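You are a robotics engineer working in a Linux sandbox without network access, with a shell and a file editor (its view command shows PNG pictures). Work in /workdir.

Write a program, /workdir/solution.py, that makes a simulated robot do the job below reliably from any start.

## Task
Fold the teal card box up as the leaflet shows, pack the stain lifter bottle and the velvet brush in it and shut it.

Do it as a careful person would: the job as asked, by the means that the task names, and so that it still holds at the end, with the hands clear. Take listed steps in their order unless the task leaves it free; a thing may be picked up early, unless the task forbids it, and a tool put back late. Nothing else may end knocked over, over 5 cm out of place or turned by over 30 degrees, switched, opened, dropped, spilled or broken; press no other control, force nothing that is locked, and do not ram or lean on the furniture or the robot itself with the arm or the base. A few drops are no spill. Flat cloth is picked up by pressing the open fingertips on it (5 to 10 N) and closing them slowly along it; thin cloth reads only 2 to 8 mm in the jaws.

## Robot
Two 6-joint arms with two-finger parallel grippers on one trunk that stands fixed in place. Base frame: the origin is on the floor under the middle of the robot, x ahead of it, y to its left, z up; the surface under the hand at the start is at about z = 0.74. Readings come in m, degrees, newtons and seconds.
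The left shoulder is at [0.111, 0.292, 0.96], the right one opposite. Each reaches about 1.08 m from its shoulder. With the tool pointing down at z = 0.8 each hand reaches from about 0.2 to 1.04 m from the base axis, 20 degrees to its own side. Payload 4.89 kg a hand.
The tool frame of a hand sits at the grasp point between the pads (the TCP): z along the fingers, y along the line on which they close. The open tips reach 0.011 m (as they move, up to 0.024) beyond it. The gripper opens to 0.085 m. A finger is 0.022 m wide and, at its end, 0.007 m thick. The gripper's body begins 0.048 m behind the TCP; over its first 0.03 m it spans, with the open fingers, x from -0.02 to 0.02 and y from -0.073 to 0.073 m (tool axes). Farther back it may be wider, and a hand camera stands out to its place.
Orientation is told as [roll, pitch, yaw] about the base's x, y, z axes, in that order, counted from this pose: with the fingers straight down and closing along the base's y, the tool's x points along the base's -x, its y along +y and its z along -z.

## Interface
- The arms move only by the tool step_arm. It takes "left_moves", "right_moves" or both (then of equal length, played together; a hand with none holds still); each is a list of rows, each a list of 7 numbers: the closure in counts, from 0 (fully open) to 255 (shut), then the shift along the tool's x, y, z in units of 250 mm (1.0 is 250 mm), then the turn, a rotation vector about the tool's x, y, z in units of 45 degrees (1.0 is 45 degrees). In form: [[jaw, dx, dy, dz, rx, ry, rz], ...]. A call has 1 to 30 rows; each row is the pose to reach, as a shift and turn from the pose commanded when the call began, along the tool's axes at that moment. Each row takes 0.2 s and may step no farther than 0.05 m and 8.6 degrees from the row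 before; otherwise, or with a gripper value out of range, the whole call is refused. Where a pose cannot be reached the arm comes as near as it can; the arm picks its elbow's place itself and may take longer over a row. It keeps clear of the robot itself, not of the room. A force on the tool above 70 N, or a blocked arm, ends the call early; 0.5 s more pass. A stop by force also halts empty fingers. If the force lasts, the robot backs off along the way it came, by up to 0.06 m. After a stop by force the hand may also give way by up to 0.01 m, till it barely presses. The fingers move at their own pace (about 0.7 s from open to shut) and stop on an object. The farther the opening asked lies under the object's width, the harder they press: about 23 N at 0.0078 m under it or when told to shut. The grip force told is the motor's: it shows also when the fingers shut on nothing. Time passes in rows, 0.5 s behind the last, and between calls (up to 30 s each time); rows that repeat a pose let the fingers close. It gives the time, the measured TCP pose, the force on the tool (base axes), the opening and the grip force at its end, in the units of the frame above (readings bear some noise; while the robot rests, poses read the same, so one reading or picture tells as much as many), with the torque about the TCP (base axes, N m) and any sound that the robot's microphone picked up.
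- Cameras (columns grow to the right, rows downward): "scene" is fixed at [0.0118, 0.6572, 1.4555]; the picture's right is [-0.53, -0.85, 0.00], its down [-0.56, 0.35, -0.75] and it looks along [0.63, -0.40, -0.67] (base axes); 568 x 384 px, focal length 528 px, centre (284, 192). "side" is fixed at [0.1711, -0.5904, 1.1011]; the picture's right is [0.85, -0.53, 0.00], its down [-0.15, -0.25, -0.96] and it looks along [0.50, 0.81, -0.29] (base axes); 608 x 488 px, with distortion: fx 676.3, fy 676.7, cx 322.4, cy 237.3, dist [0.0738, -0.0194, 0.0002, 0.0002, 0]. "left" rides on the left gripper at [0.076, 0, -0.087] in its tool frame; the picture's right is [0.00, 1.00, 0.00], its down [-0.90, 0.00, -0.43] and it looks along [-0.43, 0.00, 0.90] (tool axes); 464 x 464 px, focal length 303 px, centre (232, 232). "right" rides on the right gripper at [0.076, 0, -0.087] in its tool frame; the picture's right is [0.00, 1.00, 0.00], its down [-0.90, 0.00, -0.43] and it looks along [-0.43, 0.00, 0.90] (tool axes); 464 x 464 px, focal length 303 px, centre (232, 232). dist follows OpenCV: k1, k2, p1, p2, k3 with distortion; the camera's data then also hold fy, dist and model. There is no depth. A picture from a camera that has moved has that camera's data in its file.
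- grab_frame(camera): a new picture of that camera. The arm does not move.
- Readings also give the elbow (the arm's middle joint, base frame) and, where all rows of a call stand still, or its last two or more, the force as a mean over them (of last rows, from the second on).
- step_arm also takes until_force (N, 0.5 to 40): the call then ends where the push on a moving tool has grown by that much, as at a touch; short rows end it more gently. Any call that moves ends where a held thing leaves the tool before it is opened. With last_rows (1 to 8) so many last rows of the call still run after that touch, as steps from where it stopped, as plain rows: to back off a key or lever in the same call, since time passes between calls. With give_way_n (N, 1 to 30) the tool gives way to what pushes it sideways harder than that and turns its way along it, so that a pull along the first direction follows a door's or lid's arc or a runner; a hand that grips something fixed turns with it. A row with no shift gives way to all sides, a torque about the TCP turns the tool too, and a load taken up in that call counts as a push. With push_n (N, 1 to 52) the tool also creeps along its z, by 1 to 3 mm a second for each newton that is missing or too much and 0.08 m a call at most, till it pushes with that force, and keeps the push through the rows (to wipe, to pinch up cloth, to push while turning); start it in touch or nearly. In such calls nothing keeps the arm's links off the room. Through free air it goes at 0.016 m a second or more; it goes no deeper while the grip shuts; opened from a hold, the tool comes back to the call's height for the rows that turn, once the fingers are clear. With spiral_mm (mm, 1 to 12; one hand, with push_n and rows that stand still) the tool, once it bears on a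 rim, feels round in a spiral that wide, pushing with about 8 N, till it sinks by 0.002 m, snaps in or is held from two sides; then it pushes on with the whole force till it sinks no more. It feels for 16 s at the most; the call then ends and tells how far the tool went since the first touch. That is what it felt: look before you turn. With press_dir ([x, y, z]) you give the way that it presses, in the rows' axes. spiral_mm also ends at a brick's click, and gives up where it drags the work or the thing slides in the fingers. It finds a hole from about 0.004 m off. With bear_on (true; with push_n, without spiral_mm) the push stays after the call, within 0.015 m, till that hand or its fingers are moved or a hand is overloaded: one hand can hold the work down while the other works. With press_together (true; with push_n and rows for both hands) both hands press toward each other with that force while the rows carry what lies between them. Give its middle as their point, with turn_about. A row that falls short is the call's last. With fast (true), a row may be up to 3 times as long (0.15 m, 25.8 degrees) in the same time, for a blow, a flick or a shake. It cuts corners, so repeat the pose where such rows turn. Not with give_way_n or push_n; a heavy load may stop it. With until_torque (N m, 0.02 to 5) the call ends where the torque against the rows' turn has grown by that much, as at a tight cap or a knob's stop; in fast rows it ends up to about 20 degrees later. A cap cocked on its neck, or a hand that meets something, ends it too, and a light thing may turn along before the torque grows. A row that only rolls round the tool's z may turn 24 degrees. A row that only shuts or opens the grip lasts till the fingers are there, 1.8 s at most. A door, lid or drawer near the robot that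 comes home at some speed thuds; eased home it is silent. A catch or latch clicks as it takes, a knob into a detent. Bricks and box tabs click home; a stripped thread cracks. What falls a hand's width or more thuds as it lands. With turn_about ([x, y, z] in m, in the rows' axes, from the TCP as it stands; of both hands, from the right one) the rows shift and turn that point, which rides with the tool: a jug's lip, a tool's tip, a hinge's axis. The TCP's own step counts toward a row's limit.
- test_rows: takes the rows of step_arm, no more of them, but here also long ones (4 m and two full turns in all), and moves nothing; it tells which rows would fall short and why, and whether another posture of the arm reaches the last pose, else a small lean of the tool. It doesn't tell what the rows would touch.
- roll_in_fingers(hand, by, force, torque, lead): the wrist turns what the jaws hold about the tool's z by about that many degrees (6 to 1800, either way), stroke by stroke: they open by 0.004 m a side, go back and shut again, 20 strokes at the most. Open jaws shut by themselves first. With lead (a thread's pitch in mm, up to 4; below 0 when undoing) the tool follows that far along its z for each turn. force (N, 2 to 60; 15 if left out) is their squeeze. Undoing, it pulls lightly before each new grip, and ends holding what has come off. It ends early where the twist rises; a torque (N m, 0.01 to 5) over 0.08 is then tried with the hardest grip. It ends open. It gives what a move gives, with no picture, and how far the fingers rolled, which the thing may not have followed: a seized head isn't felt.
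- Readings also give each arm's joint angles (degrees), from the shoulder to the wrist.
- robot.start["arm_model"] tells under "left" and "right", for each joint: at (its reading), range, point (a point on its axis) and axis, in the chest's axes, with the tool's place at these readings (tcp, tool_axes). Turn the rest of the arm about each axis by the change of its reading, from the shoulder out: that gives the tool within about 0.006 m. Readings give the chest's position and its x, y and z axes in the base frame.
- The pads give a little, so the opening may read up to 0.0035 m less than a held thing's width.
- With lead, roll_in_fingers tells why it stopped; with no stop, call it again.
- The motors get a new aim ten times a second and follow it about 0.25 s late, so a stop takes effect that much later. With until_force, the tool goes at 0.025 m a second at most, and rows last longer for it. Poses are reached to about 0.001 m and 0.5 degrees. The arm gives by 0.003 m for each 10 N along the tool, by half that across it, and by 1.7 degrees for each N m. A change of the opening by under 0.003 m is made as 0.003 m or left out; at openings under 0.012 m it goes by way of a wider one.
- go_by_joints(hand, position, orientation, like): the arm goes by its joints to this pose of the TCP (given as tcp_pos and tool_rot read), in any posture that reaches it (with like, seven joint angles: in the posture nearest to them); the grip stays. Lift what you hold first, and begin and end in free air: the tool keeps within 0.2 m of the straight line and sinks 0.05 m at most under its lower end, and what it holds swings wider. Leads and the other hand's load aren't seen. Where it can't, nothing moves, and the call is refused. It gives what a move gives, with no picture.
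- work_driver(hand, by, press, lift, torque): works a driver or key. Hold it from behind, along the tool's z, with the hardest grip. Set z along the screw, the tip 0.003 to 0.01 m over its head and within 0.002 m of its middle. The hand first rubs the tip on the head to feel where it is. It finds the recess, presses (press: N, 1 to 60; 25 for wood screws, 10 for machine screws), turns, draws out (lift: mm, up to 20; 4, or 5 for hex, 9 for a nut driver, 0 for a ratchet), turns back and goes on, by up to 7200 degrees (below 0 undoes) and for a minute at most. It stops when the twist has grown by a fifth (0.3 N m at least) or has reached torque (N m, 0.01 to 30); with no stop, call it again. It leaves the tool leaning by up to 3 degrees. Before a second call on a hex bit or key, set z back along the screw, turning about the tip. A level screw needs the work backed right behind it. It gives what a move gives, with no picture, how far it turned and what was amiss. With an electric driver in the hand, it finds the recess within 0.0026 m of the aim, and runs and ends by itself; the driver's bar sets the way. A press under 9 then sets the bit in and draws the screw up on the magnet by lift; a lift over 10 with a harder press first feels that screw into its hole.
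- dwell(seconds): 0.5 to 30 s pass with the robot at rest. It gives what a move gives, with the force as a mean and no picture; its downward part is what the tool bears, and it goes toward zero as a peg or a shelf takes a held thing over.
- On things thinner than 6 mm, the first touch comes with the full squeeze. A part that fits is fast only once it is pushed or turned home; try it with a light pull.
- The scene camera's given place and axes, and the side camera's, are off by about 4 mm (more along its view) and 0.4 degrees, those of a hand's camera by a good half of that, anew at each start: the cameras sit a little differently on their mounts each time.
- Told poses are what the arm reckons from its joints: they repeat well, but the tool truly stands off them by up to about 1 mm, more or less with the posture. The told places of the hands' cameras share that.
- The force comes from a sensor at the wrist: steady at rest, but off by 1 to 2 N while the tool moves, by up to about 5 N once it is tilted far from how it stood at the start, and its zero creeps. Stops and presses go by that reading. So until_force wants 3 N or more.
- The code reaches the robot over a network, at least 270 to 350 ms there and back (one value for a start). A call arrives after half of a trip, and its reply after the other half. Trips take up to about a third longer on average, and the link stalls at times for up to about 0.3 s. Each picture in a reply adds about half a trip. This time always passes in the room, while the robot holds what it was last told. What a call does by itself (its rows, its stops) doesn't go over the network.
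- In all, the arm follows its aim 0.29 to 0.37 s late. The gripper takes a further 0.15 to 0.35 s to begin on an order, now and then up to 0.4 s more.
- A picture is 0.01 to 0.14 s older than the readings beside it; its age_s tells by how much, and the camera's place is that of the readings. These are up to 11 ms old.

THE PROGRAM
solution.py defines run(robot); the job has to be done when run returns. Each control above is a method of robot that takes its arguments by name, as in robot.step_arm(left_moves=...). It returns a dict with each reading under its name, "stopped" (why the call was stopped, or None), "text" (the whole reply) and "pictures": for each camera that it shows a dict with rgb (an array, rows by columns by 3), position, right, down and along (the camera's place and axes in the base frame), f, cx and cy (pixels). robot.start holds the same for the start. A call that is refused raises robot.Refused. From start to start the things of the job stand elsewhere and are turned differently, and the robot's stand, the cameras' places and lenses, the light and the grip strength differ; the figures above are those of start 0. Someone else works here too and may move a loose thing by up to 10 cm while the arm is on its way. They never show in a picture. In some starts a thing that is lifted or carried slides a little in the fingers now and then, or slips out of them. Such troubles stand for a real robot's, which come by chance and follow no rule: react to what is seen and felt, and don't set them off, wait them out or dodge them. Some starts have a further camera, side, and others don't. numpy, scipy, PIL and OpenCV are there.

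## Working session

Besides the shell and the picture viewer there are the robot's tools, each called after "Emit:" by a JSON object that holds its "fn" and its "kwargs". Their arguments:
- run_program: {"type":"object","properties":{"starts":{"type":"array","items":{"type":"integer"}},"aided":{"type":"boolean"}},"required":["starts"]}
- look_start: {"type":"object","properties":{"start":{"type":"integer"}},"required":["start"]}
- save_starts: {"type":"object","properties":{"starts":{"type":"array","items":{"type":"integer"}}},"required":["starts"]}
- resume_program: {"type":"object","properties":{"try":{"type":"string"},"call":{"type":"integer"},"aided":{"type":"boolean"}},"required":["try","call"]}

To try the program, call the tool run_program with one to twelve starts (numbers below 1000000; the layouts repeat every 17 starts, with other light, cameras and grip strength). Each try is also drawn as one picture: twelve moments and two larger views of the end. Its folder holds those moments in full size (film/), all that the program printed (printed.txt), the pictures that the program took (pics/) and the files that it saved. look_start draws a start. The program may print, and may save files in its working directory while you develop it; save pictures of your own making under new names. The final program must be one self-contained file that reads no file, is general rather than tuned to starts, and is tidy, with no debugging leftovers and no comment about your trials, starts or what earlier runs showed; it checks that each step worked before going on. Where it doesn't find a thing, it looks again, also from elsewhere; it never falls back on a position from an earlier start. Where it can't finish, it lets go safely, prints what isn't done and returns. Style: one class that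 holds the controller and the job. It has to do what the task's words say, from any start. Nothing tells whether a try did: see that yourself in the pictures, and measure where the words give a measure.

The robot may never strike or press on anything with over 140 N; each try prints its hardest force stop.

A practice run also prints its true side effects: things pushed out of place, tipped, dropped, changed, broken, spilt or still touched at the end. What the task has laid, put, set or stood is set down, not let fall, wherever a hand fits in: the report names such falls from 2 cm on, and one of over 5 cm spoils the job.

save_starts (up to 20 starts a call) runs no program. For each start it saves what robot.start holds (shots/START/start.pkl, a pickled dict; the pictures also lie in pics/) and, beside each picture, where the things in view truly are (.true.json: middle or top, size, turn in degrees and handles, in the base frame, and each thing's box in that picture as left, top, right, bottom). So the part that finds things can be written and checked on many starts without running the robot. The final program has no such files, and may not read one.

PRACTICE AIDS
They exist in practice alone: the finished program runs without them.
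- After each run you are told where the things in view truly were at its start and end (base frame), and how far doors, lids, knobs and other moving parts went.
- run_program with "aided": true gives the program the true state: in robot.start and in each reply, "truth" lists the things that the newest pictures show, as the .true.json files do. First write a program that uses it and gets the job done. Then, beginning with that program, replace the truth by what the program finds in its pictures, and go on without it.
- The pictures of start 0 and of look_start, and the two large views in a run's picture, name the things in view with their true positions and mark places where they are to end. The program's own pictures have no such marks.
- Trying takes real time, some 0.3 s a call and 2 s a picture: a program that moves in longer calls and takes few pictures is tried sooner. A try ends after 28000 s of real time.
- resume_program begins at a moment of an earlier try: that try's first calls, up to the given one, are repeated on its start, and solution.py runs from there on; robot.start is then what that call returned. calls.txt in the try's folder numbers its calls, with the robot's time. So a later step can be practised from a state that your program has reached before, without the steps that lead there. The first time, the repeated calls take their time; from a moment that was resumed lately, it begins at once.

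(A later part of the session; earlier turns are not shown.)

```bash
        return {**self.state, "x": x, "y": y, "yaw": self.state["yaw"] + yaw - now[2]}

    def between(self, goal, share):
        return {**self.state, **{key: self.state[key] + share * (goal[key] - self.state[key]) for key in ("x", "y", "yaw")}}

    def make_room(self):
        """Put aside what lies in the way and drag the blank to its working place with a finger of each hand."""
        self.park_both()
        goal = self.plan()
        for _ in range(8):
            blank = [self.footprint(panel[3], self.between(goal, share))
                     for panel in PANELS.values() for share in np.linspace(0, 1, 6)]
            needed = self.cells(self.footprint(ZONE, goal), *blank)
            for name, place in list(self.items.items()):
                if (needed & self.cells(self.outline(*place), grow=2)).any():
                    self.put_aside(name, needed)
                    self.park_both()
            distance = np.linalg.norm(self.footprint(ZONE, goal) - self.footprint(ZONE), axis=1).max()
            if distance < 6:
                return
            ways = {hand: self.pressing(hand) for hand in HANDS}

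            def move(heights, state=None, **options):
                self.play({hand: self.poses(hand, [(0, y, z) for z in heights], axes, point, state)
                           for hand, (axes, point, y) in ways.items()}, **options)

            move([85, 14], free=True)
            move([-5], pace=5)
            aim = self.between(goal, min(1.2, 170 / distance))
            move([-5], aim, pace=9)
            move([130], aim, free=True)
            self.state = self.between(aim, 0.8)
            self.locate()
        raise RuntimeError("the blank doesn't come to its place")

    def put_aside(self, name, needed):
        """Lay an item on the nearest free part of the table."""
        middle, heading = self.items[name]
        hand = self.nearest_hand(middle)
        others = self.cells(*[self.outline(*place) for other, place in self.items.items() if other != name])
        room, apart = self.clearance(self.standing() | others), self.clearance(needed)
        options = ROOM[::5, ::5].reshape(-1, 2)
        tips = np.c_[options, np.full(len(options), self.state["z"] + 130)]
        base = 0.03 * np.linalg.norm(options - middle, axis=1) + np.maximum(self.stretch(hand, tips, -Z) - SPAN + 20, 0)
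        best = (np.inf,)
        for way in range(0, 180, 15):
            ends = self.outline((0, 0), way)
            body = options[:, None] + np.concatenate([ends, (ends + np.roll(ends, 1, 0)) / 2])
            fingers = options[:, None] + self.outline((0, 0), way, 30, 110)
            cost = base + 0.02 * abs((way - heading + 90) % 180 - 90)
            for margin, wanted in ((room(body).min(1), 25), (room(fingers).min(1), 20), (apart(body).min(1), 20),
                                   ((body - self.edge).min((1, 2)) + 10, 25)):
                cost = cost + 0.3 * np.maximum(wanted - margin, 0) + 3 * np.maximum(6 - margin, 0)
            best = min(best, (cost.min(), cost.argmin(), way))
        self.carry(name, hand, options[best[1]], best[2], 0, [45])
        self.items[name] = options[best[1]], best[2]

    # ------------------------------------------------------------------ carrying the items

    def nearest_hand(self, middle):
        return min(HANDS, key=lambda hand: self.stretch(hand, vec(*middle, self.state["z"]), -Z))

    def grips(self, hand, middle, heading, target, way, height):
        """Tool axes for taking an item and for laying it down; a lean along the item adds reach."""
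        best = (np.inf,)
        for lean in (0, -15, 15, -30, 30):
            for flip_taken, flip_laid in np.ndindex(2, 2):
                taken = tool(heading + 180 * flip_taken) @ turn(Y, lean)
                laid = tool(way + 180 * flip_laid) @ turn(Y, lean)
                cost = 0.5 * abs(lean) + 20 * max(-taken[0, 2], 0)
                for place, axes, z in ((middle, taken, max(height, 130)), (target, laid, height)):
                    yaw = abs(self.split(axes)[3])
                    cost += 0.05 * yaw + 3 * max(yaw - 108, 0)
                    cost += 3 * max(self.stretch(hand, vec(*place, self.state["z"] + z), axes[:, 2]) - SPAN, 0)
                if cost < best[0]:
                    best = cost, taken, laid, tip(gap=40) + 11 * abs(np.tan(np.radians(lean))) * Z
        return best[1:]

    def carry(self, name, hand, target, way, floor, heights):
        """Take an item and lay it at target, heading way, on a floor of that height.

        heights are those of the fingertips at evenly spaced points of the way.
        """
        width, table = ITEMS[name][1], self.state["z"]
        for _ in range(8):
            if name not in self.items:
                self.look_for(name)
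            middle, heading = self.items[name]
            taken, laid, point = self.grips(hand, middle, heading, target, way, max(heights))

            def over(place, z, axes=taken):
                return self.pose(hand, vec(*place, table + z), axes, point)

            self.opening[hand] = width + 28
            self.withdraw(hand, max(*heights, 130))
            self.play({hand: [over(middle, max(*heights, 130)), over(middle, 130)]}, free=True)
            if not self.find(name, [self.photo(hand)], middle):
                continue
            swing = (self.items[name][1] - heading + 90) % 180 - 90
            if np.linalg.norm(self.items[name][0] - middle) > 15 or abs(swing) > 10:
                continue
            middle, taken = self.items[name][0], turn(Z, swing) @ taken
            self.play({hand: [over(middle, 34, taken)]}, pace=25, free=True)
            if self.play({hand: [over(middle, 4, taken)]}, until_force=6):
                continue
            self.grip(hand, 0)
            if abs(self.gap(hand) - width) < 5:
                break
            self.grip(hand, width + 28)
        else:
            raise RuntimeError(f"the {name} can't be taken")
        self.held = hand
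        del self.items[name]
        shares = np.linspace(0, 1, max(len(heights), 2))
        blend = self.rows((vec(0, 0, 0), taken), [(vec(len(shares) * 20, 0, 0), laid)], 1)
        track = [over(middle + share * (target - middle), z, blend[int(share * (len(blend) - 1))][1])
                 for share, z in zip(shares, np.resize(heights, len(shares)))]
        self.play({hand: [over(middle, 20, taken)]}, pace=8)
        self.play({hand: track}, pace=25, free=True)
        if abs(self.gap(hand) - width) > 5:
            raise RuntimeError(f"the {name} slipped out of the fingers")
        self.play({hand: [over(target, floor + 3, laid)]}, until_force=6)
        if self.where(hand, point)[2] > floor + 16:
            raise RuntimeError(f"the {name} doesn't go down")
        self.grip(hand, width + 9)
        self.held = None
        self.play({hand: [over(target, floor + 35, laid), over(target, 130, laid)]}, pace=20, free=True)
E
cat > src/6_fold.py <<'E'

    # ------------------------------------------------------------------ folding

    def park(self, hand):
        """Take a hand to its own end of the box, from where its camera sees it."""
        if hand == self.fore:
            self.hover(hand, (0, -170, 170), tool(90))
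        else:
            self.hover(hand, (0, 300, 210), tool(-90))

    def park_both(self, *doubtful):
        for hand in sorted(HANDS, key=lambda hand: self.where(hand)[2], reverse=True):
            self.park(hand)
        return self.locate(*doubtful)

    def hold(self, hand, y, press):
        """Pin the card to the table at y on its middle line; press is how far the arm is sprung."""
        axes, point, _ = self.pressing(hand)
        here = self.where(hand, point)
        if abs(here[1] - y) > 20 or here[2] > 6:
            self.park(self.fore if hand == self.aft else self.aft)
            self.hover(hand, (0, y, 85), axes, point)
            self.locate()
            self.go(hand, [(0, y, 70), (0, y, 14)], axes, point, pace=25, free=True)
            self.go(hand, [(0, y, -press)], axes, point, pace=6)

    def fold(self, hand, name, hinge, length, axes, top, wait, least):
        """Fold a panel up from the table and over to top, so that it springs back to least or more.

        A flat panel is first broken out of the plane by pressing on its edge and rising.
        """
        way = PANELS[name][2]
        corner = tip(-11 * np.sign(axes[:, 0] @ way))
        drop = 0.27 * length
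        arm, radius = length - 10.5, length - drop + 2

        def at(out, up):
            return hinge + out * way + up * Z

        def arc(angle):
            if angle < 90:
                return at((length - 1) * cos(angle) + 1.5 * sin(angle), max(2, 1.5 + length * sin(angle) - drop))
            return at(radius * cos(angle) + 1.5 * sin(angle), 1.5 + radius * sin(angle) - 1.5 * cos(angle))

        for _ in range(6):
            self.hover(hand, at(length + 7, 85), axes, corner)
            self.locate(name)
            if self.state[name] > least:
                return
            self.go(hand, [at(length + 7, 70), at(length + 7, 8)], axes, corner, pace=25, free=True)
            if self.state[name] < 7:
                self.go(hand, [at(length + 7, -0.5), at(arm, -0.5)]
                        + [at(arm * cos(a), arm * sin(a) - 0.5) for a in np.linspace(0, 50, 8)[1:]], axes, corner, pace=5.5)
                self.go(hand, [at(length + 7, arm * sin(50))], axes, corner, pace=15)
                self.state[name] = 15.0
            else:
                self.go(hand, [at(length + 4, 2)] + [arc(a) for a in np.linspace(20, top, 14)], axes, corner, wait=wait)
                self.go(hand, [arc(a) for a in np.linspace(top, 50, 6)[1:]] + [at(length * cos(50) + 5, 65)], axes, corner)
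                self.state[name] = 0.6 * top - 7
        raise RuntimeError(f"the {name} doesn't stay up")

    def fold_sides(self):
        self.hold(self.aft, 50, 20)
        for which, sign in SIDES.items():
            self.fold(self.fore, which + " side", vec(sign * 91.4, -10, 0), 48, tool(), 156, 3.5, 72)

    def fold_ears(self, hand, end, way):
        """Sweep both ears at one end round their creases, well past square."""
        for which, sign in SIDES.items():
            name = f"{which} {end} ear"

            def swept(angle, z=14):
                return sign * (94 - 42 * sin(angle) + 13 * cos(angle)), way * (75.7 + 42 * cos(angle) + 13 * sin(angle)), z

            for _ in range(3):
                self.hover(hand, (sign * 136, way * 118, 85), tool())
                self.locate(name)
                if self.state[name] > 60:
                    break
                self.go(hand, [(sign * 136, way * 118, 14)], tool(), pace=25, free=True)
                self.go(hand, [swept(angle) for angle in np.linspace(0, 157, 14)], tool(), wait=3)
                self.go(hand, [swept(angle) for angle in np.linspace(157, 60, 6)[1:]] + [swept(60, 85)], tool())
                self.state[name] = 90.0
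            else:
                raise RuntimeError(f"the {name} doesn't stay in")

    def fold_front_ears(self):
        self.hold(self.aft, 50, 20)
        self.fold_ears(self.fore, "front", -1)
        for sign in SIDES.values():
            corner = tip(sign * 11)
            self.hover(self.fore, (sign * 110, -50, 32), tool(), corner)
            self.go(self.fore, [(sign * 91, -50, 32), (sign * 110, -50, 32)], tool(), corner, pace=10)

    def raise_front_wall(self):
        """Curl the flat end off the table, then swing it up against the ears."""
        hand, axes, corner = self.fore, tool(90), tip(-11)
        self.hold(self.aft, 50, 20)

        def at(out, up):
            return 0, -79.1 - out, up

        def arc(angle):
            return at(90 * cos(angle), max(2, 90 * sin(angle) - 10.5))

        for _ in range(5):
            self.hover(hand, at(108, 110), axes, corner)
            self.locate("front wall", "inner wall")
            if self.state["front wall"] > 30:
                return
            self.go(hand, [at(108, 70), at(108, 8)], axes, corner, pace=25, free=True)
            if self.state["front wall"] + self.state["wall top"] + self.state["inner wall"] < 10:
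                self.go(hand, [at(108, -0.5), at(93, -0.5), at(91, 12), at(87, 24), at(81, 33), at(75, 38)],
                        axes, corner, pace=5.5, wait=1.5)
                self.go(hand, [at(87, 28), at(108, 22)], axes, corner, pace=10)
                self.state.update({"wall top": 4.0, "inner wall": 20.0})
            else:
                self.go(hand, [at(106, 2)] + [arc(a) for a in np.linspace(8, 100, 16)], axes, corner, wait=2.5)
                self.go(hand, [arc(a) for a in np.linspace(100, 50, 5)[1:]] + [at(80, 85)], axes, corner)
                self.state["front wall"] = 45.0
        raise RuntimeError("the front wall doesn't stay up")

    @staticmethod
    def on_inner_wall(front, top, inner, along):
        """A point on the inner wall's outer face for these crease angles."""
        def way(angle):
            return vec(0, -cos(angle), sin(angle))
        slope = front + top + inner
        return vec(0, -79.1, 1.5) + 48.1 * way(front) + 6.7 * way(front + top) + along * way(slope) + 1.5 * way(slope - 90)

    def roll_inner_wall(self):
        """Crease the wall's top over the ears, roll the inner wall down and press its tabs into their slots."""
        hand, axes, lead, trail = self.fore, tool(90), tip(-11), tip(11)
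        self.hold(self.aft, 50, 20)
        self.heard = ""
        self.hover(hand, (0, -150, 120), axes, lead)
        self.locate("front wall", "inner wall")
        self.go(hand, [(0, -160, 85), (0, -149, 52)], axes, lead, free=True)
        self.go(hand, [(0, -128, 52), (0, -117, 56), (0, -105, 61), (0, -89, 66), (0, -72, 66.5)], axes, lead, pace=8)
        self.go(hand, [(0, -65, 62), (0, -61, 57), (0, -60, 52), (0, -60, 34)], axes, lead, pace=2, wait=4)
        self.go(hand, [(0, -61, 54), (0, -70, 70), (0, -85, 95)], axes, lead, pace=10, free=True)
        self.state.update({"front wall": 52.0, "wall top": 52.0, "inner wall": 21.0})
        self.locate()
        self.go(hand, [(0, -76, 95)] + [self.on_inner_wall(*angles, 46) + 2 * Y for angles in (
            (52, 52, 20), (62, 56, 24), (72, 62, 27), (80, 68, 29))], axes, lead, pace=10)
        self.go(hand, [(0, -54, 44), (0, -54, 33), (0, -54, 12)], [axes] + [tool(90, 10)] * 2, trail, pace=3)
        self.go(hand, [(0, -82, 11)], tool(90, 10), trail, pace=2, wait=1)
        self.go(hand, [(0, -55, 11), (0, -50, 80)], [tool(90, 10), axes], trail, pace=12)
        self.go(hand, [(0, -74, 80), (0, -74, 56)], axes, free=True)
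        self.go(hand, [(0, -74, 36)], axes, pace=1.5, wait=2)
        self.go(hand, [(0, -74, 85)], axes, pace=15)
        self.state.update({"front wall": 90.0, "wall top": 90.0, "inner wall": 90.0})
        self.state.update({which + " side": 90.0 for which in SIDES})
        self.hover(hand, (0, -130, 110), axes)
        self.locate("front wall", "inner wall")
        if "click" not in self.heard or self.state["front wall"] < 82:
            raise RuntimeError("the tabs haven't clicked home")

    def helper_and_worker(self):
        """For the ears and wings at the back: the arm that reaches their far side more easily does the folding."""
        origin, basis = self.frame()
        return sorted(HANDS, key=lambda hand: -self.stretch(hand, origin + basis @ (140, 160, 0), -Z))

    def fold_back_ears(self):
        helper, worker = self.helper_and_worker()
        self.hold(helper, 0 if helper == self.fore else 252, 14)
        self.fold_ears(worker, "back", 1)

    def fold_lid(self):
        helper, worker = self.helper_and_worker()
        self.hold(helper, 165 if helper == self.fore else 252, 14)
        for which, sign in SIDES.items():
            hinge = vec(sign * 87, 215 if helper == self.fore else 202, 0)
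            self.fold(worker, which + " wing", hinge, 39, tool(), 165, 3.5, 82)
        self.hold(self.fore, 165, 14)
        self.fold(self.aft, "flap", vec(0, 275.1, 0), 38.4, tool(-90), 126, 1.5, 58)

    @staticmethod
    def on_lid(wall, lid, along, flap=None, out=0):
        """A point on the lid's outer face or, with a flap angle, that far out on the flap's."""
        def way(angle):
            return vec(0, cos(angle), sin(angle))
        slope = wall + lid + (flap or 0)
        return vec(0, 79.1, 1.5) + 47.9 * way(wall) + along * way(wall + lid) + out * way(slope) + 1.5 * way(slope - 90)

    def raise_back_wall(self):
        """Lift the lid by a wing till it stays off the table, then push it upright from underneath."""
        hand, axes, corner = self.aft, tool(90, 55), tip(11)
        self.hold(self.fore, 0, 10)
        for _ in range(5):
            self.hover(hand, (0, 335, 150), tool(90, 40))
            self.locate("back wall")
            if self.state["back wall"] > 30:
                return
            if self.state["back wall"] < 9:
                crease, grasp = vec(0, 79.1, 1.5), vec(-86, 225, 16)
                angles = np.r_[0:49:4, 40:15:-8]
                places = [crease + turn(X, a) @ (grasp + min(a / 5, 3) * Y - crease) for a in angles]
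                leans = [tool(90, 50 - a) for a in angles]
                self.hover(hand, grasp + 45 * Z, leans[0], opening=30)
                self.go(hand, [grasp], leans[0], pace=12)
                self.grip(hand, 0)
                self.go(hand, places, leans)
                self.grip(hand, 30)
                self.go(hand, [places[-1] + 60 * Z], leans[-1], pace=20)
                self.state["back wall"] = 13.0
            else:
                self.go(hand, [(0, 335, 100), (0, 300, 30)], axes, corner, free=True)
                self.go(hand, [(0, 247, 22)] + [self.on_lid(a, 0, 123) for a in np.linspace(8, 91, 17)[1:]]
                        + [self.on_lid(91, a, 123) for a in (7, 14)], axes, corner, wait=3.5)
                self.go(hand, [self.on_lid(a, 0, 123) for a in np.linspace(91, 33, 7)] + [(0, 300, 75)], axes, corner)
                self.state["back wall"] = 41.0
        raise RuntimeError("the back wall doesn't stay up")

    # ------------------------------------------------------------------ packing and shutting

    def pack(self, name):
        """Lay an item lengthwise in its own half of the box and see that it is there."""
        for _ in range(3):
            self.park_both()
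            target = self.footprint([(32 if name == "bottle" else -35, 2)])[0]
            if name not in self.items:
                self.look_for(name)
            middle = self.items[name][0]
            hand = self.nearest_hand(middle)
            origin, basis = self.frame()
            behind = (np.linspace(middle, target, 9) - origin[:2]) @ basis[:2, 1]
            heights = np.interp(behind, (30, 160), (75, 200))
            self.carry(name, hand, target, self.state["yaw"] + 90, CARD, heights)
            return

    def shut(self):
        """Push the lid over, tuck its flap in behind the front wall with the other hand and press it home."""
        fore, aft, pusher, tucker = self.fore, self.aft, tool(90, 55), tool(90, -20)

        def push(wall, lid, along=85):
            normal = vec(0, sin(wall + lid), -cos(wall + lid))
            return self.on_lid(wall, lid, along) + normal * (11 * abs(pusher[:, 0] @ normal))

        def tuck(lid, flap, out=26):
            return self.on_lid(90.5, lid, 148.1, flap, out)

        self.park_both("back wall")
        self.hover(fore, (0, -80, 60), tucker)
        self.go(fore, [(0, -80, 44)], tucker, pace=5)
        self.hover(aft, (0, 310, 150), pusher)
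        self.locate()
        self.go(aft, [(0, 300, 110), (0, 260, 50)], pusher, free=True)
        self.go(aft, [push(a, 0, 85 + 0.8 * max(0, 70 - a)) for a in np.linspace(33, 91, 9)]
                + [push(91, a) for a in np.linspace(0, 55, 9)[1:]], pusher)
        self.go(fore, [(0, -84, 56), (0, -125, 75)], tucker, free=True)
        self.go(aft, [push(90.5, 61), push(90.5, 67)], pusher)
        self.go(fore, [(0, -105, 95)] + [tuck(67, a) for a in (50, 65, 80, 95, 105, 114)], tucker, tip(-11))
        closing = ((71, 26), (74, 26), (76, 26), (78, 23), (79.5, 19))
        self.play({aft: self.poses(aft, [push(90.5, a) for a, _ in closing], pusher),
                   fore: self.poses(fore, [tuck(a, 112, out) for a, out in closing], tucker, tip(-11))})
        self.go(fore, [(0, -95, 70), (0, -130, 100)], tucker)
        self.go(aft, [push(90.5, a) for a in (84, 90, 97)], pusher, pace=2.5, wait=2.5)
        self.go(aft, [push(90.5, a) for a in (88, 80, 50)], pusher, pace=8)
        self.state.update({"back wall": 88.0, "lid": 94.0, "flap": 86.0})
        self.park_both("lid", "flap")
        if self.state["back wall"] + self.state["lid"] < 176:
            raise RuntimeError("the lid hasn't stayed shut")
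E
cat > src/9_tail.py <<'E'


def run(robot):
    BoxPacker(robot).run()
E
sed -i 's/distance_transform_edt, label/distance_transform_edt, label, map_coordinates/' src/0_head.py
cat > dev/devtail.py <<'E'


import pickle,base64,zlib,time,traceback
np.set_printoptions(precision=1,suppress=True,linewidth=220)
_log=open('log.txt','w')
def log(*a): print(*a,file=_log); _log.flush()
TRUE={'front wall':'front wall','wall top':'wall top','inner wall':'inner wall','back wall':'back wall','lid':'lid','flap':'lid flap'}
PIV={'back wall':(0,79.1),'front wall':(0,-79.1),'left side':(-91.4,0),'right side':(91.4,0)}
def short(n): return {'lid':'ld','flap':'fl'}.get(n) or ''.join(w[0] for w in n.split()).replace('fw','fW' if 'wing' in n else 'fw')
class Dev(BoxPacker):
    def __init__(s,robot):
        super().__init__(robot); s.n=0; s.first=0; s.prev={}
        if RES:
            d=pickle.loads(zlib.decompress(base64.b64decode(RES))); s.__dict__.update(d)
        s.marks={}; s.saved=[]
    def truth(s): return {t['name'].replace('teal card box ',''):t for t in s.reply.get('truth',[])}
    def true_state(s):
        T=s.truth(); out={}
        A=[(p,T[n]['pivot'][:2]) for n,p in PIV.items() if n in T]
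        if len(A)>=2:
            a=np.array([p for p,_ in A]); b=1000*np.array([q for _,q in A]); u=a-a.mean(0); v=b-b.mean(0)
            yaw=np.degrees(np.arctan2((u[:,0]*v[:,1]-u[:,1]*v[:,0]).sum(),(u*v).sum())); o=b.mean(0)-turn(Z,yaw)[:2,:2]@a.mean(0)
            out.update(x=o[0],y=o[1],yaw=yaw)
        for n in PANELS:
            t=TRUE.get(n)
            if n.split()[0] in SIDES: t=('right ' if SIDES[n.split()[0]]*s.mirror>0 else 'left ')+n.split(' ',1)[1].replace('wing','lid wing')
            if t in T: out[n]=T[t]['now']
        return out
    def offset(s,t):
        if 'x' not in t: return '-'
        return np.r_[s.frame()[1][:2,:2].T@vec(s.state['x']-t['x'],s.state['y']-t['y']),(s.state['yaw']-t['yaw']+180)%360-180]
    def play(s,tracks,*a,**k):
        try: return super().play(tracks,*a,**k)
        finally:
            t=s.true_state(); ch=' '.join(f'{short(n)}={t[n]:.0f}' for n in PANELS if n in t and abs(t[n]-s.prev.get(n,0))>1)
            s.prev.update({n:t[n] for n in PANELS if n in t and abs(t[n]-s.prev.get(n,0))>1})
            for n,q in s.truth().items():
                if n in('velvet brush','stain lifter bottle'):
                    c=1000*np.array(q['centre'])
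                    if np.linalg.norm(c-s.prev.get(n,0))>4: ch+=f' {n[-6:]}@{c} y{q["yaw"]} t{q["tilt"]}'; s.prev[n]=c
            log(f"  {s.reply['time_s']:6.1f}",*[f"{'F' if h==s.fore else 'B'} {s.where(h)} f{s.frame()[1].T@s.force(h)}"+(f' g{s.gap(h):.0f}' if s.gap(h)>1 else '') for h in tracks],ch,s.reply.get('heard') or '',(s.reply['stopped'] or '')[:70])
    def fit(s,*a,**k):
        s.q=super().fit(*a,**k); return s.q
    def photo(s,h):
        v=super().photo(h); s.n+=1; return v
    def locate(s,*d,**k):
        before=dict(s.state); t0=time.process_time(); V=[]; ph=s.photo
        s.photo=lambda h:(V.append(ph(h)),V[-1])[1]
        try: return super().locate(*d,**k)
        finally:
            del s.photo
            t=s.true_state(); s.saved.append(dict(t=s.reply['time_s'],before=before,after=dict(s.state),true=t,doubt=d,mirror=s.mirror,views=[{**v,'rgb':v['rgb'].astype('u1'),'clear':v['clear'].astype('u1'),'teal':v['teal'].astype('f2'),'label':v['label'].astype('i1')} for v in V]))
            log(f"L{len(s.saved)-1} err",s.offset(t),s.q.tolist(),' '.join(f"{short(n)}={s.state[n]:.0f}"+(f"({t[n]:.0f})" if n in t else '') for n in PANELS if n in d or (n in t and abs(t[n]-s.state[n])>6) or (not t and abs(before[n]-s.state[n])>6)),f'{time.process_time()-t0:.1f}s')
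    def spot(s,name,*a,**k):
        r=super().spot(name,*a,**k); q=[t for n,t in s.truth().items() if n.endswith(name)]
        log('spot',name,r[0],round(r[1],1),round(float(r[2]),2),*([r[0]-1000*vec(*q[0]['centre'][:2]),round((r[1]-q[0]['yaw']+90)%180-90,1)] if q else [])); return r
    def map_table(s,views):
        super().map_table(views); log('calib',s.q.tolist(),'z',round(s.state['z'],1),[s.error(h,k).round(1).tolist() for h in HANDS for k in('arm','mount')],s.offset(s.true_state()),'edge',s.edge)
        pickle.dump(([{**v,'rgb':v['rgb'].astype('u1')} for v in views],dict(s.state),s.mirror,s.truth()),open('survey.pkl','wb'))
    def plan(s):
        g=super().plan(); log('plan',vec(s.state['x'],s.state['y'],s.state['yaw']),vec(g['x'],g['y'],g['yaw'])); return g
    def steps_of_job(s):
        def wrap(i,w,f):
            def g():
                keep={k:v for k,v in s.__dict__.items() if k not in('robot','reply','marks','saved')}; keep['first']=i
                s.marks.setdefault(i,(s.reply['time_s'],base64.b64encode(zlib.compress(pickle.dumps(keep))).decode())); pickle.dump(s.marks,open('marks.pkl','wb'))
                log('==',i,w,s.reply['time_s'])
                try: f()
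                except RuntimeError as e:
                    log('!!',e)
                    if STRICT: raise SystemError(e)
                    raise
            return g
        return [(w,wrap(i,w,f)) for i,(w,f) in enumerate(super().steps_of_job()) if s.first<=i<=LAST]
def run(robot):
    d=CLASS(robot)
    try: d.run()
    except Exception as e: log(traceback.format_exc()[-700:]); print('EXC',e)
    finally: pickle.dump(d.saved,open('looks.pkl','wb'))
CLASS=Dev
E
cat > dev/b.py <<'E'
#!/usr/bin/env python3
# b.py final | b.py [last=N] [strict=1] [from=RUN:STEP] [x=extra.py]
import sys,glob,pickle
src=lambda pat:''.join(open(f).read() for f in sorted(glob.glob('/workdir/src/'+pat)))
if sys.argv[1:]==['final']: open('/workdir/solution.py','w').write(src('[0-9]_*.py')); sys.exit()
o=dict(a.split('=') for a in sys.argv[1:]); res=None
if 'from' in o:
    r,k=o['from'].split(':'); d=glob.glob(f'/workdir/runs/{r}*')[0]; t,res=pickle.load(open(d+'/marks.pkl','rb'))[int(k)]
    print(d,t,[l.strip() for l in open(d+'/calls.txt') if abs(float(l.split()[1])-t)<0.11])
s=src('[0-8]_*.py')+open('/workdir/dev/devtail.py').read()+f"RES={res!r}\nLAST={o.get('last',99)}\nSTRICT={o.get('strict',0)}\n"
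if 'x' in o: s+=open('/workdir/dev/'+o['x']).read()
compile(s,'s','exec'); open('/workdir/solution.py','w').write(s)
E
chmod +x dev/b.py; dev/b.py strict=1 && python3 -m pyflakes solution.py 2>&1 | head; wc -l solution.py
```

```text
python3.13: No module named pyflakes
1125 solution.py
```

```bash
cd /workdir && ls src dev runs | head -120 && wc -l src/* && cat src/0_head.py src/1_class.py src/2_motion.py
```

```text
dev:
L
a.png
b.png
b.py
devtail.py
e1.py
e10.py
e11.py
e12.py
e13.py
e14.py
e15.py
e16.py
e17.py
e18.py
e19.py
e2.py
e20.py
e21.py
e22.py
e23.py
e3.py
e4.py
e5.py
e6.py
e7.py
e8.py
e9.py
geom.py
gm.py
lib.py
m_left.png
m_right.png
m_scene.png
m_side.png
mk.py
mo.py
mont.py
off.py
ortho.py
plan_view.py
s1.py
t1.py
t2.py
t3.py
t4.py
t5.py
t6.py

runs:
002_start4
003_start0
004_start0
005_start0
006_start0
007_start0
008_start0
009_start0
010_start4
011_start4
012_start4
013_start4
014_start4
015_start4
016_start4
017_start4
018_start4
019_start4
020_start4
021_start4
022_start4
023_start4
024_start4
025_start4
026_start4
027_start4
028_start4
029_start4
030_start4
031_start4
032_start4
033_start4
034_start4
035_start4
036_start0
036_start13
036_start2
036_start9

src:
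0_head.py
1_class.py
2_motion.py
3_vision.py
4_room.py
5_prepare.py
6_fold.py
9_tail.py
   85 src/0_head.py
   62 src/1_class.py
  123 src/2_motion.py
  175 src/3_vision.py
   80 src/4_room.py
  254 src/5_prepare.py
  263 src/6_fold.py
    4 src/9_tail.py
 1046 total
"""Fold a roll-end card box, pack a bottle and a brush in it and shut it.

Lengths are in mm, angles in degrees and forces in N. The box frame has its origin on the table under the
middle of the box's floor, y toward the lid and x away from the robot (the blank is symmetric in x).
"""
import re

import cv2
import numpy as np
from scipy.ndimage import binary_opening, distance_transform_edt, label, map_coordinates
from scipy.spatial.transform import Rotation

HANDS = ("left", "right")
X, Y, Z = np.eye(3)
OPEN = 85.3  # the widest gap of the fingers
SPAN = 795  # the most that upper arm and forearm are asked to span


def vec(*parts):
    return np.array(parts, float)


def sin(angle):
    return np.sin(np.radians(angle))


def cos(angle):
    return np.cos(np.radians(angle))


def turn(axis, angle):
    """Rotation matrix about a unit axis."""
    cross = np.array([[0, -axis[2], axis[1]], [axis[2], 0, -axis[0]], [-axis[1], axis[0], 0]])
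    return np.eye(3) + sin(angle) * cross + (1 - cos(angle)) * cross @ cross


def tool(yaw=0.0, lean=0.0):
    """Tool axes. Yaw 0 has the camera toward -x, 90 toward -y; a positive lean tips the wrist toward +y."""
    return turn(X, -lean) @ turn(Z, yaw) @ np.diag([-1.0, 1.0, -1.0])


def tip(x=0.0, y=0.0, gap=9.7):
    """A point on the end of the fingers in tool axes; they reach farther as they close."""
    return vec(x, y, np.sqrt(57.5 ** 2 - (gap / 2 - 5.6) ** 2) - 33)


def both_sides(*half):
    """A symmetric outline from its corners at x > 0."""
    return [*half, *[(-x, y) for x, y in half[::-1]]]


# The flat blank. Each panel: its parent, a point of its crease, the way out from the crease, its outline.
PANELS = {
    "floor": (None, (0, 0), Y, both_sides((91.4, -79.1), (91.4, 79.1))),
    "front wall": ("floor", (0, -79.1), -Y, both_sides((91.4, -127.2), (91.4, -79.1))),
    "wall top": ("front wall", (0, -127.2), -Y, both_sides((88.4, -133.9), (88.8, -127.2))),
    "inner wall": ("wall top", (0, -133.9), -Y, both_sides(
        (33, -179.7), (36, -183.3), (65, -183.3), (68, -179.7), (86, -179.7), (88.4, -133.9))),
    "back wall": ("floor", (0, 79.1), Y, both_sides((91.4, 79.1), (91.4, 127))),
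    "lid": ("back wall", (0, 127), Y, both_sides((87, 127), (87, 275.1))),
    "flap": ("lid", (0, 275.1), Y, both_sides((82, 275.1), (70, 313.8))),
}
SIDES = {"near": -1, "far": 1}
for which, sign in SIDES.items():
    for part, (parent, crease, way, corners) in {
        "side": ("floor", (91.4, 0), X, [(91.4, -75.7), (139.4, -75.7), (139.4, 75.7), (91.4, 75.7)]),
        "front ear": (which + " side", (0, -75.7), -Y,
                      [(94.5, -135.4), (128, -135.4), (137.5, -115), (137.5, -75.7), (94.5, -75.7)]),
        "back ear": (which + " side", (0, 75.7), Y, [(94.5, 75.7), (137.5, 75.7), (137.5, 110.5), (127.5, 130), (94.5, 130)]),
        "wing": ("lid", (87, 0), X, [(87, 133), (100, 138), (112, 150), (126.7, 176), (126.7, 251.5), (87, 267.4)]),
    }.items():
        PANELS[f"{which} {part}"] = (parent, (sign * crease[0], crease[1]), way * [sign, 1, 1],
                                     [(sign * x, y) for x, y in corners[::sign]])
CARD = 3.0
TABLE = 740.0

# What the blank and the fingertips sweep while folding, and where a fingertip needs the table under it.
ZONE = both_sides((25, -213), (95, -188), (150, -132), (170, -25), (170, 5), (150, 130), (158, 185), (158, 230),
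                  (130, 255), (75, 318), (25, 347))
FOOTHOLDS = [(-152, -10), (-140, 205), (0, -194), (0, 327)]

# The things to pack: length, width and height of the outline that shows, and yellowness against the table.
ITEMS = {"bottle": (97, 44, 12, (-1, -0.17)), "brush": (109, 38, 21, (-0.22, 0.1))}
CELL = 2.0
ROOM = np.stack(np.mgrid[340:1000:CELL, -340:940:CELL], -1)  # x and y of the cells of a top view


class BoxPacker:
    """Controller and job. self.state holds the box's place, its crease angles and the cameras' errors."""

    def __init__(self, robot):
        self.robot, self.reply = robot, robot.start
        self.shoulder = {hand: 1000 * (vec(*robot.start["chest position"]) + robot.start["arm_model"][hand]["point"][0])
                         for hand in HANDS}
        self.aim = {hand: self.measured(hand) for hand in HANDS}
        self.opening = dict.fromkeys(HANDS, OPEN)
        self.state = {"x": 0.0, "y": 0.0, "z": TABLE, "yaw": 0.0, **dict.fromkeys(PANELS, 0.0)}
        self.mirror, self.fore, self.aft = 1, "right", "left"
        self.tint, self.bare, self.edge = {}, None, None
        self.items, self.held, self.heard = {}, None, ""

    def steps_of_job(self):
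        return [
            ("find the blank, the bottle and the brush", self.survey),
            ("lay the blank where the hands have room", self.make_room),
            ("fold up the sides", self.fold_sides),
            ("turn in the front ears", self.fold_front_ears),
            ("raise the front wall", self.raise_front_wall),
            ("roll the inner wall over till it clicks", self.roll_inner_wall),
            ("turn in the back ears", self.fold_back_ears),
            ("fold the lid's wings and flap", self.fold_lid),
            ("raise the back wall", self.raise_back_wall),
            ("pack the bottle", lambda: self.pack("bottle")),
            ("pack the brush", lambda: self.pack("brush")),
            ("shut the lid", self.shut),
        ]

    def run(self):
        """Every step checks its own result and may be begun again; each gets three tries."""
        steps = self.steps_of_job()
        for number, (words, step) in enumerate(steps):
            for _ in range(3):
                try:
                    step()
                    break
                except (RuntimeError, self.robot.Refused) as trouble:
                    print(f"Trying to {words}: {trouble}")
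                    self.let_go()
            else:
                print("Not done: " + "; ".join(words for words, _ in steps[number:]))
                return
        print("The box is folded, packed and shut.")

    def let_go(self):
        """Set down what is carried, release the card and draw both hands up."""
        for hand in HANDS:
            try:
                self.aim[hand] = self.measured(hand)
                if self.held == hand:
                    place, axes = self.aim[hand]
                    self.play({hand: [(vec(*place[:2], self.state["z"] + 22), axes)]}, until_force=5)
                    self.held = None
                if self.opening[hand] == 0 and self.gap(hand) > 1.5:
                    self.grip(hand, self.gap(hand) + 12)
                self.withdraw(hand)
            except (RuntimeError, self.robot.Refused) as trouble:
                print(f"Letting go with the {hand} hand: {trouble}")

    # ------------------------------------------------------------------ arms

    def measured(self, hand):
        roll_pitch_yaw = Rotation.from_euler("xyz", self.reply[hand + "_tool_rot"], degrees=True)
        return 1000 * vec(*self.reply[hand + "_tcp_pos"]), roll_pitch_yaw.as_matrix() @ tool()

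    def force(self, hand):
        return vec(*self.reply[hand + "_force"])

    def gap(self, hand):
        return 1000 * self.reply[hand + "_finger_gap"]

    def stretch(self, hand, tips, along):
        """How far the upper arm and forearm must span to put the fingertips there, pointing along."""
        side = np.sign(self.shoulder[hand][1])
        wrist = tips - 266 * along - self.shoulder[hand]
        bearing = np.arctan2(wrist[..., 1], wrist[..., 0]) + side * np.arcsin(133 / np.hypot(wrist[..., 0], wrist[..., 1]))
        across = np.stack([-np.sin(bearing), np.cos(bearing), 0 * bearing], -1)
        link = np.cross(along, across)
        return np.linalg.norm(wrist + 133 * side * across - 100 * link / np.linalg.norm(link, axis=-1, keepdims=True), axis=-1)

    @staticmethod
    def split(axes):
        """Tool axes as a lean (rotation vector) and a yaw; blending these keeps the wrist within its range."""
        hinge = np.cross(-Z, axes[:, 2])
        lean = hinge / np.sinc(np.arccos(np.clip(-axes[2, 2], -1, 1)) / np.pi)
        upright = Rotation.from_rotvec(-lean).as_matrix() @ axes
        return np.r_[np.degrees(lean), np.degrees(np.arctan2(-upright[1, 0], -upright[0, 0]))]

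    def rows(self, start, poses, pace):
        """Poses on straight lines from start through the given ones, at most pace mm and 8 degrees apart."""
        out = []
        for end in poses:
            a, b = self.split(start[1]), self.split(end[1])
            swing = np.linalg.norm(b[:3] - a[:3]) + abs(b[3] - a[3])
            count = int(max(1, np.ceil(np.linalg.norm(end[0] - start[0]) / pace), np.ceil(swing / 8)))
            for share in np.arange(1, count + 1) / count:
                mix = a + share * (b - a)
                axes = Rotation.from_rotvec(mix[:3], degrees=True).as_matrix() @ tool(mix[3])
                out.append((start[0] + share * (end[0] - start[0]), axes))
            start = end
        return out

    def play(self, tracks, pace=42, wait=0, free=False, **options):
        """Move one or both hands through poses in the base frame; returns whether until_force ended the move.

        wait adds seconds at the last pose. free says that the hands end in the air, where the measured
        pose tells what was commanded.
        """
        rows = {hand: self.rows(self.aim[hand], poses, pace) for hand, poses in tracks.items()}
        count = max(map(len, rows.values())) + int(round(wait / 0.2))
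        rows = {hand: poses + poses[-1:] * (count - len(poses)) for hand, poses in rows.items()}
        for first in range(0, count, 30):
            moves = {}
            for hand, poses in rows.items():
                place, axes = self.aim[hand]
                closure = float(np.clip(255 * (1 - self.opening[hand] / OPEN), 0, 255))
                moves[hand + "_moves"] = [
                    [closure, *(axes.T @ (p - place) / 250).tolist(),
                     *(Rotation.from_matrix(axes.T @ r).as_rotvec(degrees=True) / 45).tolist()]
                    for p, r in poses[first:first + 30]]
                self.aim[hand] = poses[first:first + 30][-1]
            self.reply = self.robot.step_arm(**moves, **options)
            self.heard += str(self.reply.get("heard") or "")
            short = re.search(r".*out of reach.*", self.reply["text"])
            if self.reply["stopped"] or short:
                self.aim = {hand: self.measured(hand) for hand in HANDS}
                if short or "until_force" not in options:
                    raise RuntimeError(short.group(0) if short else self.reply["stopped"])
                return True
        if free:
            self.aim.update({hand: self.measured(hand) for hand in rows})
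        return False

    def grip(self, hand, opening):
        self.opening[hand] = opening
        self.play({hand: [self.aim[hand]]}, wait=0.8)

    def withdraw(self, hand, height=110):
        """Draw a hand back along its fingers, then straight up, till its tips are at that height."""
        place, axes = self.aim[hand]
        short = self.state["z"] + height - (place + axes @ tip())[2]
        if short > 1:
            back = min(short, 25) * -axes[:, 2]
            self.play({hand: [(place + back, axes), (place + back + Z * (short - back[2]), axes)]}, free=True)

    def frame(self, state=None):
        """Origin and axes of the box frame; they are mirrored where that makes x point away from the robot."""
        state = state or self.state
        return vec(state["x"], state["y"], state["z"]), turn(Z, state["yaw"]) @ np.diag([self.mirror, 1, 1])

    def error(self, hand, kind, state=None):
        """How far a hand's "arm" stands off its told place, or its camera's "mount" or "tilt" off the told one."""
        return vec(*[(state or self.state).get((hand, kind, i), 0) for i in range(3)])

    def pose(self, hand, place, axes, point=tip()):
        """The TCP pose that puts a point of the tool on a place in the base frame."""
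        return place - axes @ point - self.error(hand, "arm"), axes

    def poses(self, hand, places, axes, point=tip(), state=None):
        """The same for places in the box frame; axes is one for all, or a list with one for each."""
        origin, basis = self.frame(state)
        flip = vec(1, self.mirror, 1)
        each = axes if isinstance(axes, list) else [axes] * len(places)
        return [self.pose(hand, origin + basis @ place, basis @ r * flip, point * flip) for place, r in zip(places, each)]

    def go(self, hand, places, axes, point=tip(), **options):
        return self.play({hand: self.poses(hand, places, axes, point)}, **options)

    def where(self, hand, point=tip()):
        """Where a point of the tool is, in the box frame."""
        origin, basis = self.frame()
        place, axes = self.measured(hand)
        return basis.T @ (place + axes @ (point * [1, self.mirror, 1]) + self.error(hand, "arm") - origin)

    def hover(self, hand, place, axes, point=tip(), opening=0):
        """Take a hand over the box's walls to a place in the air."""
        here = self.where(hand)
        height = max(here[2], place[2], 85)
        track = [(self.aim[hand][0] + Z * (height - here[2]), self.aim[hand][1])]
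        self.opening[hand] = opening
        self.play({hand: track + self.poses(hand, [(*place[:2], height), place], axes, point)}, free=True)
```

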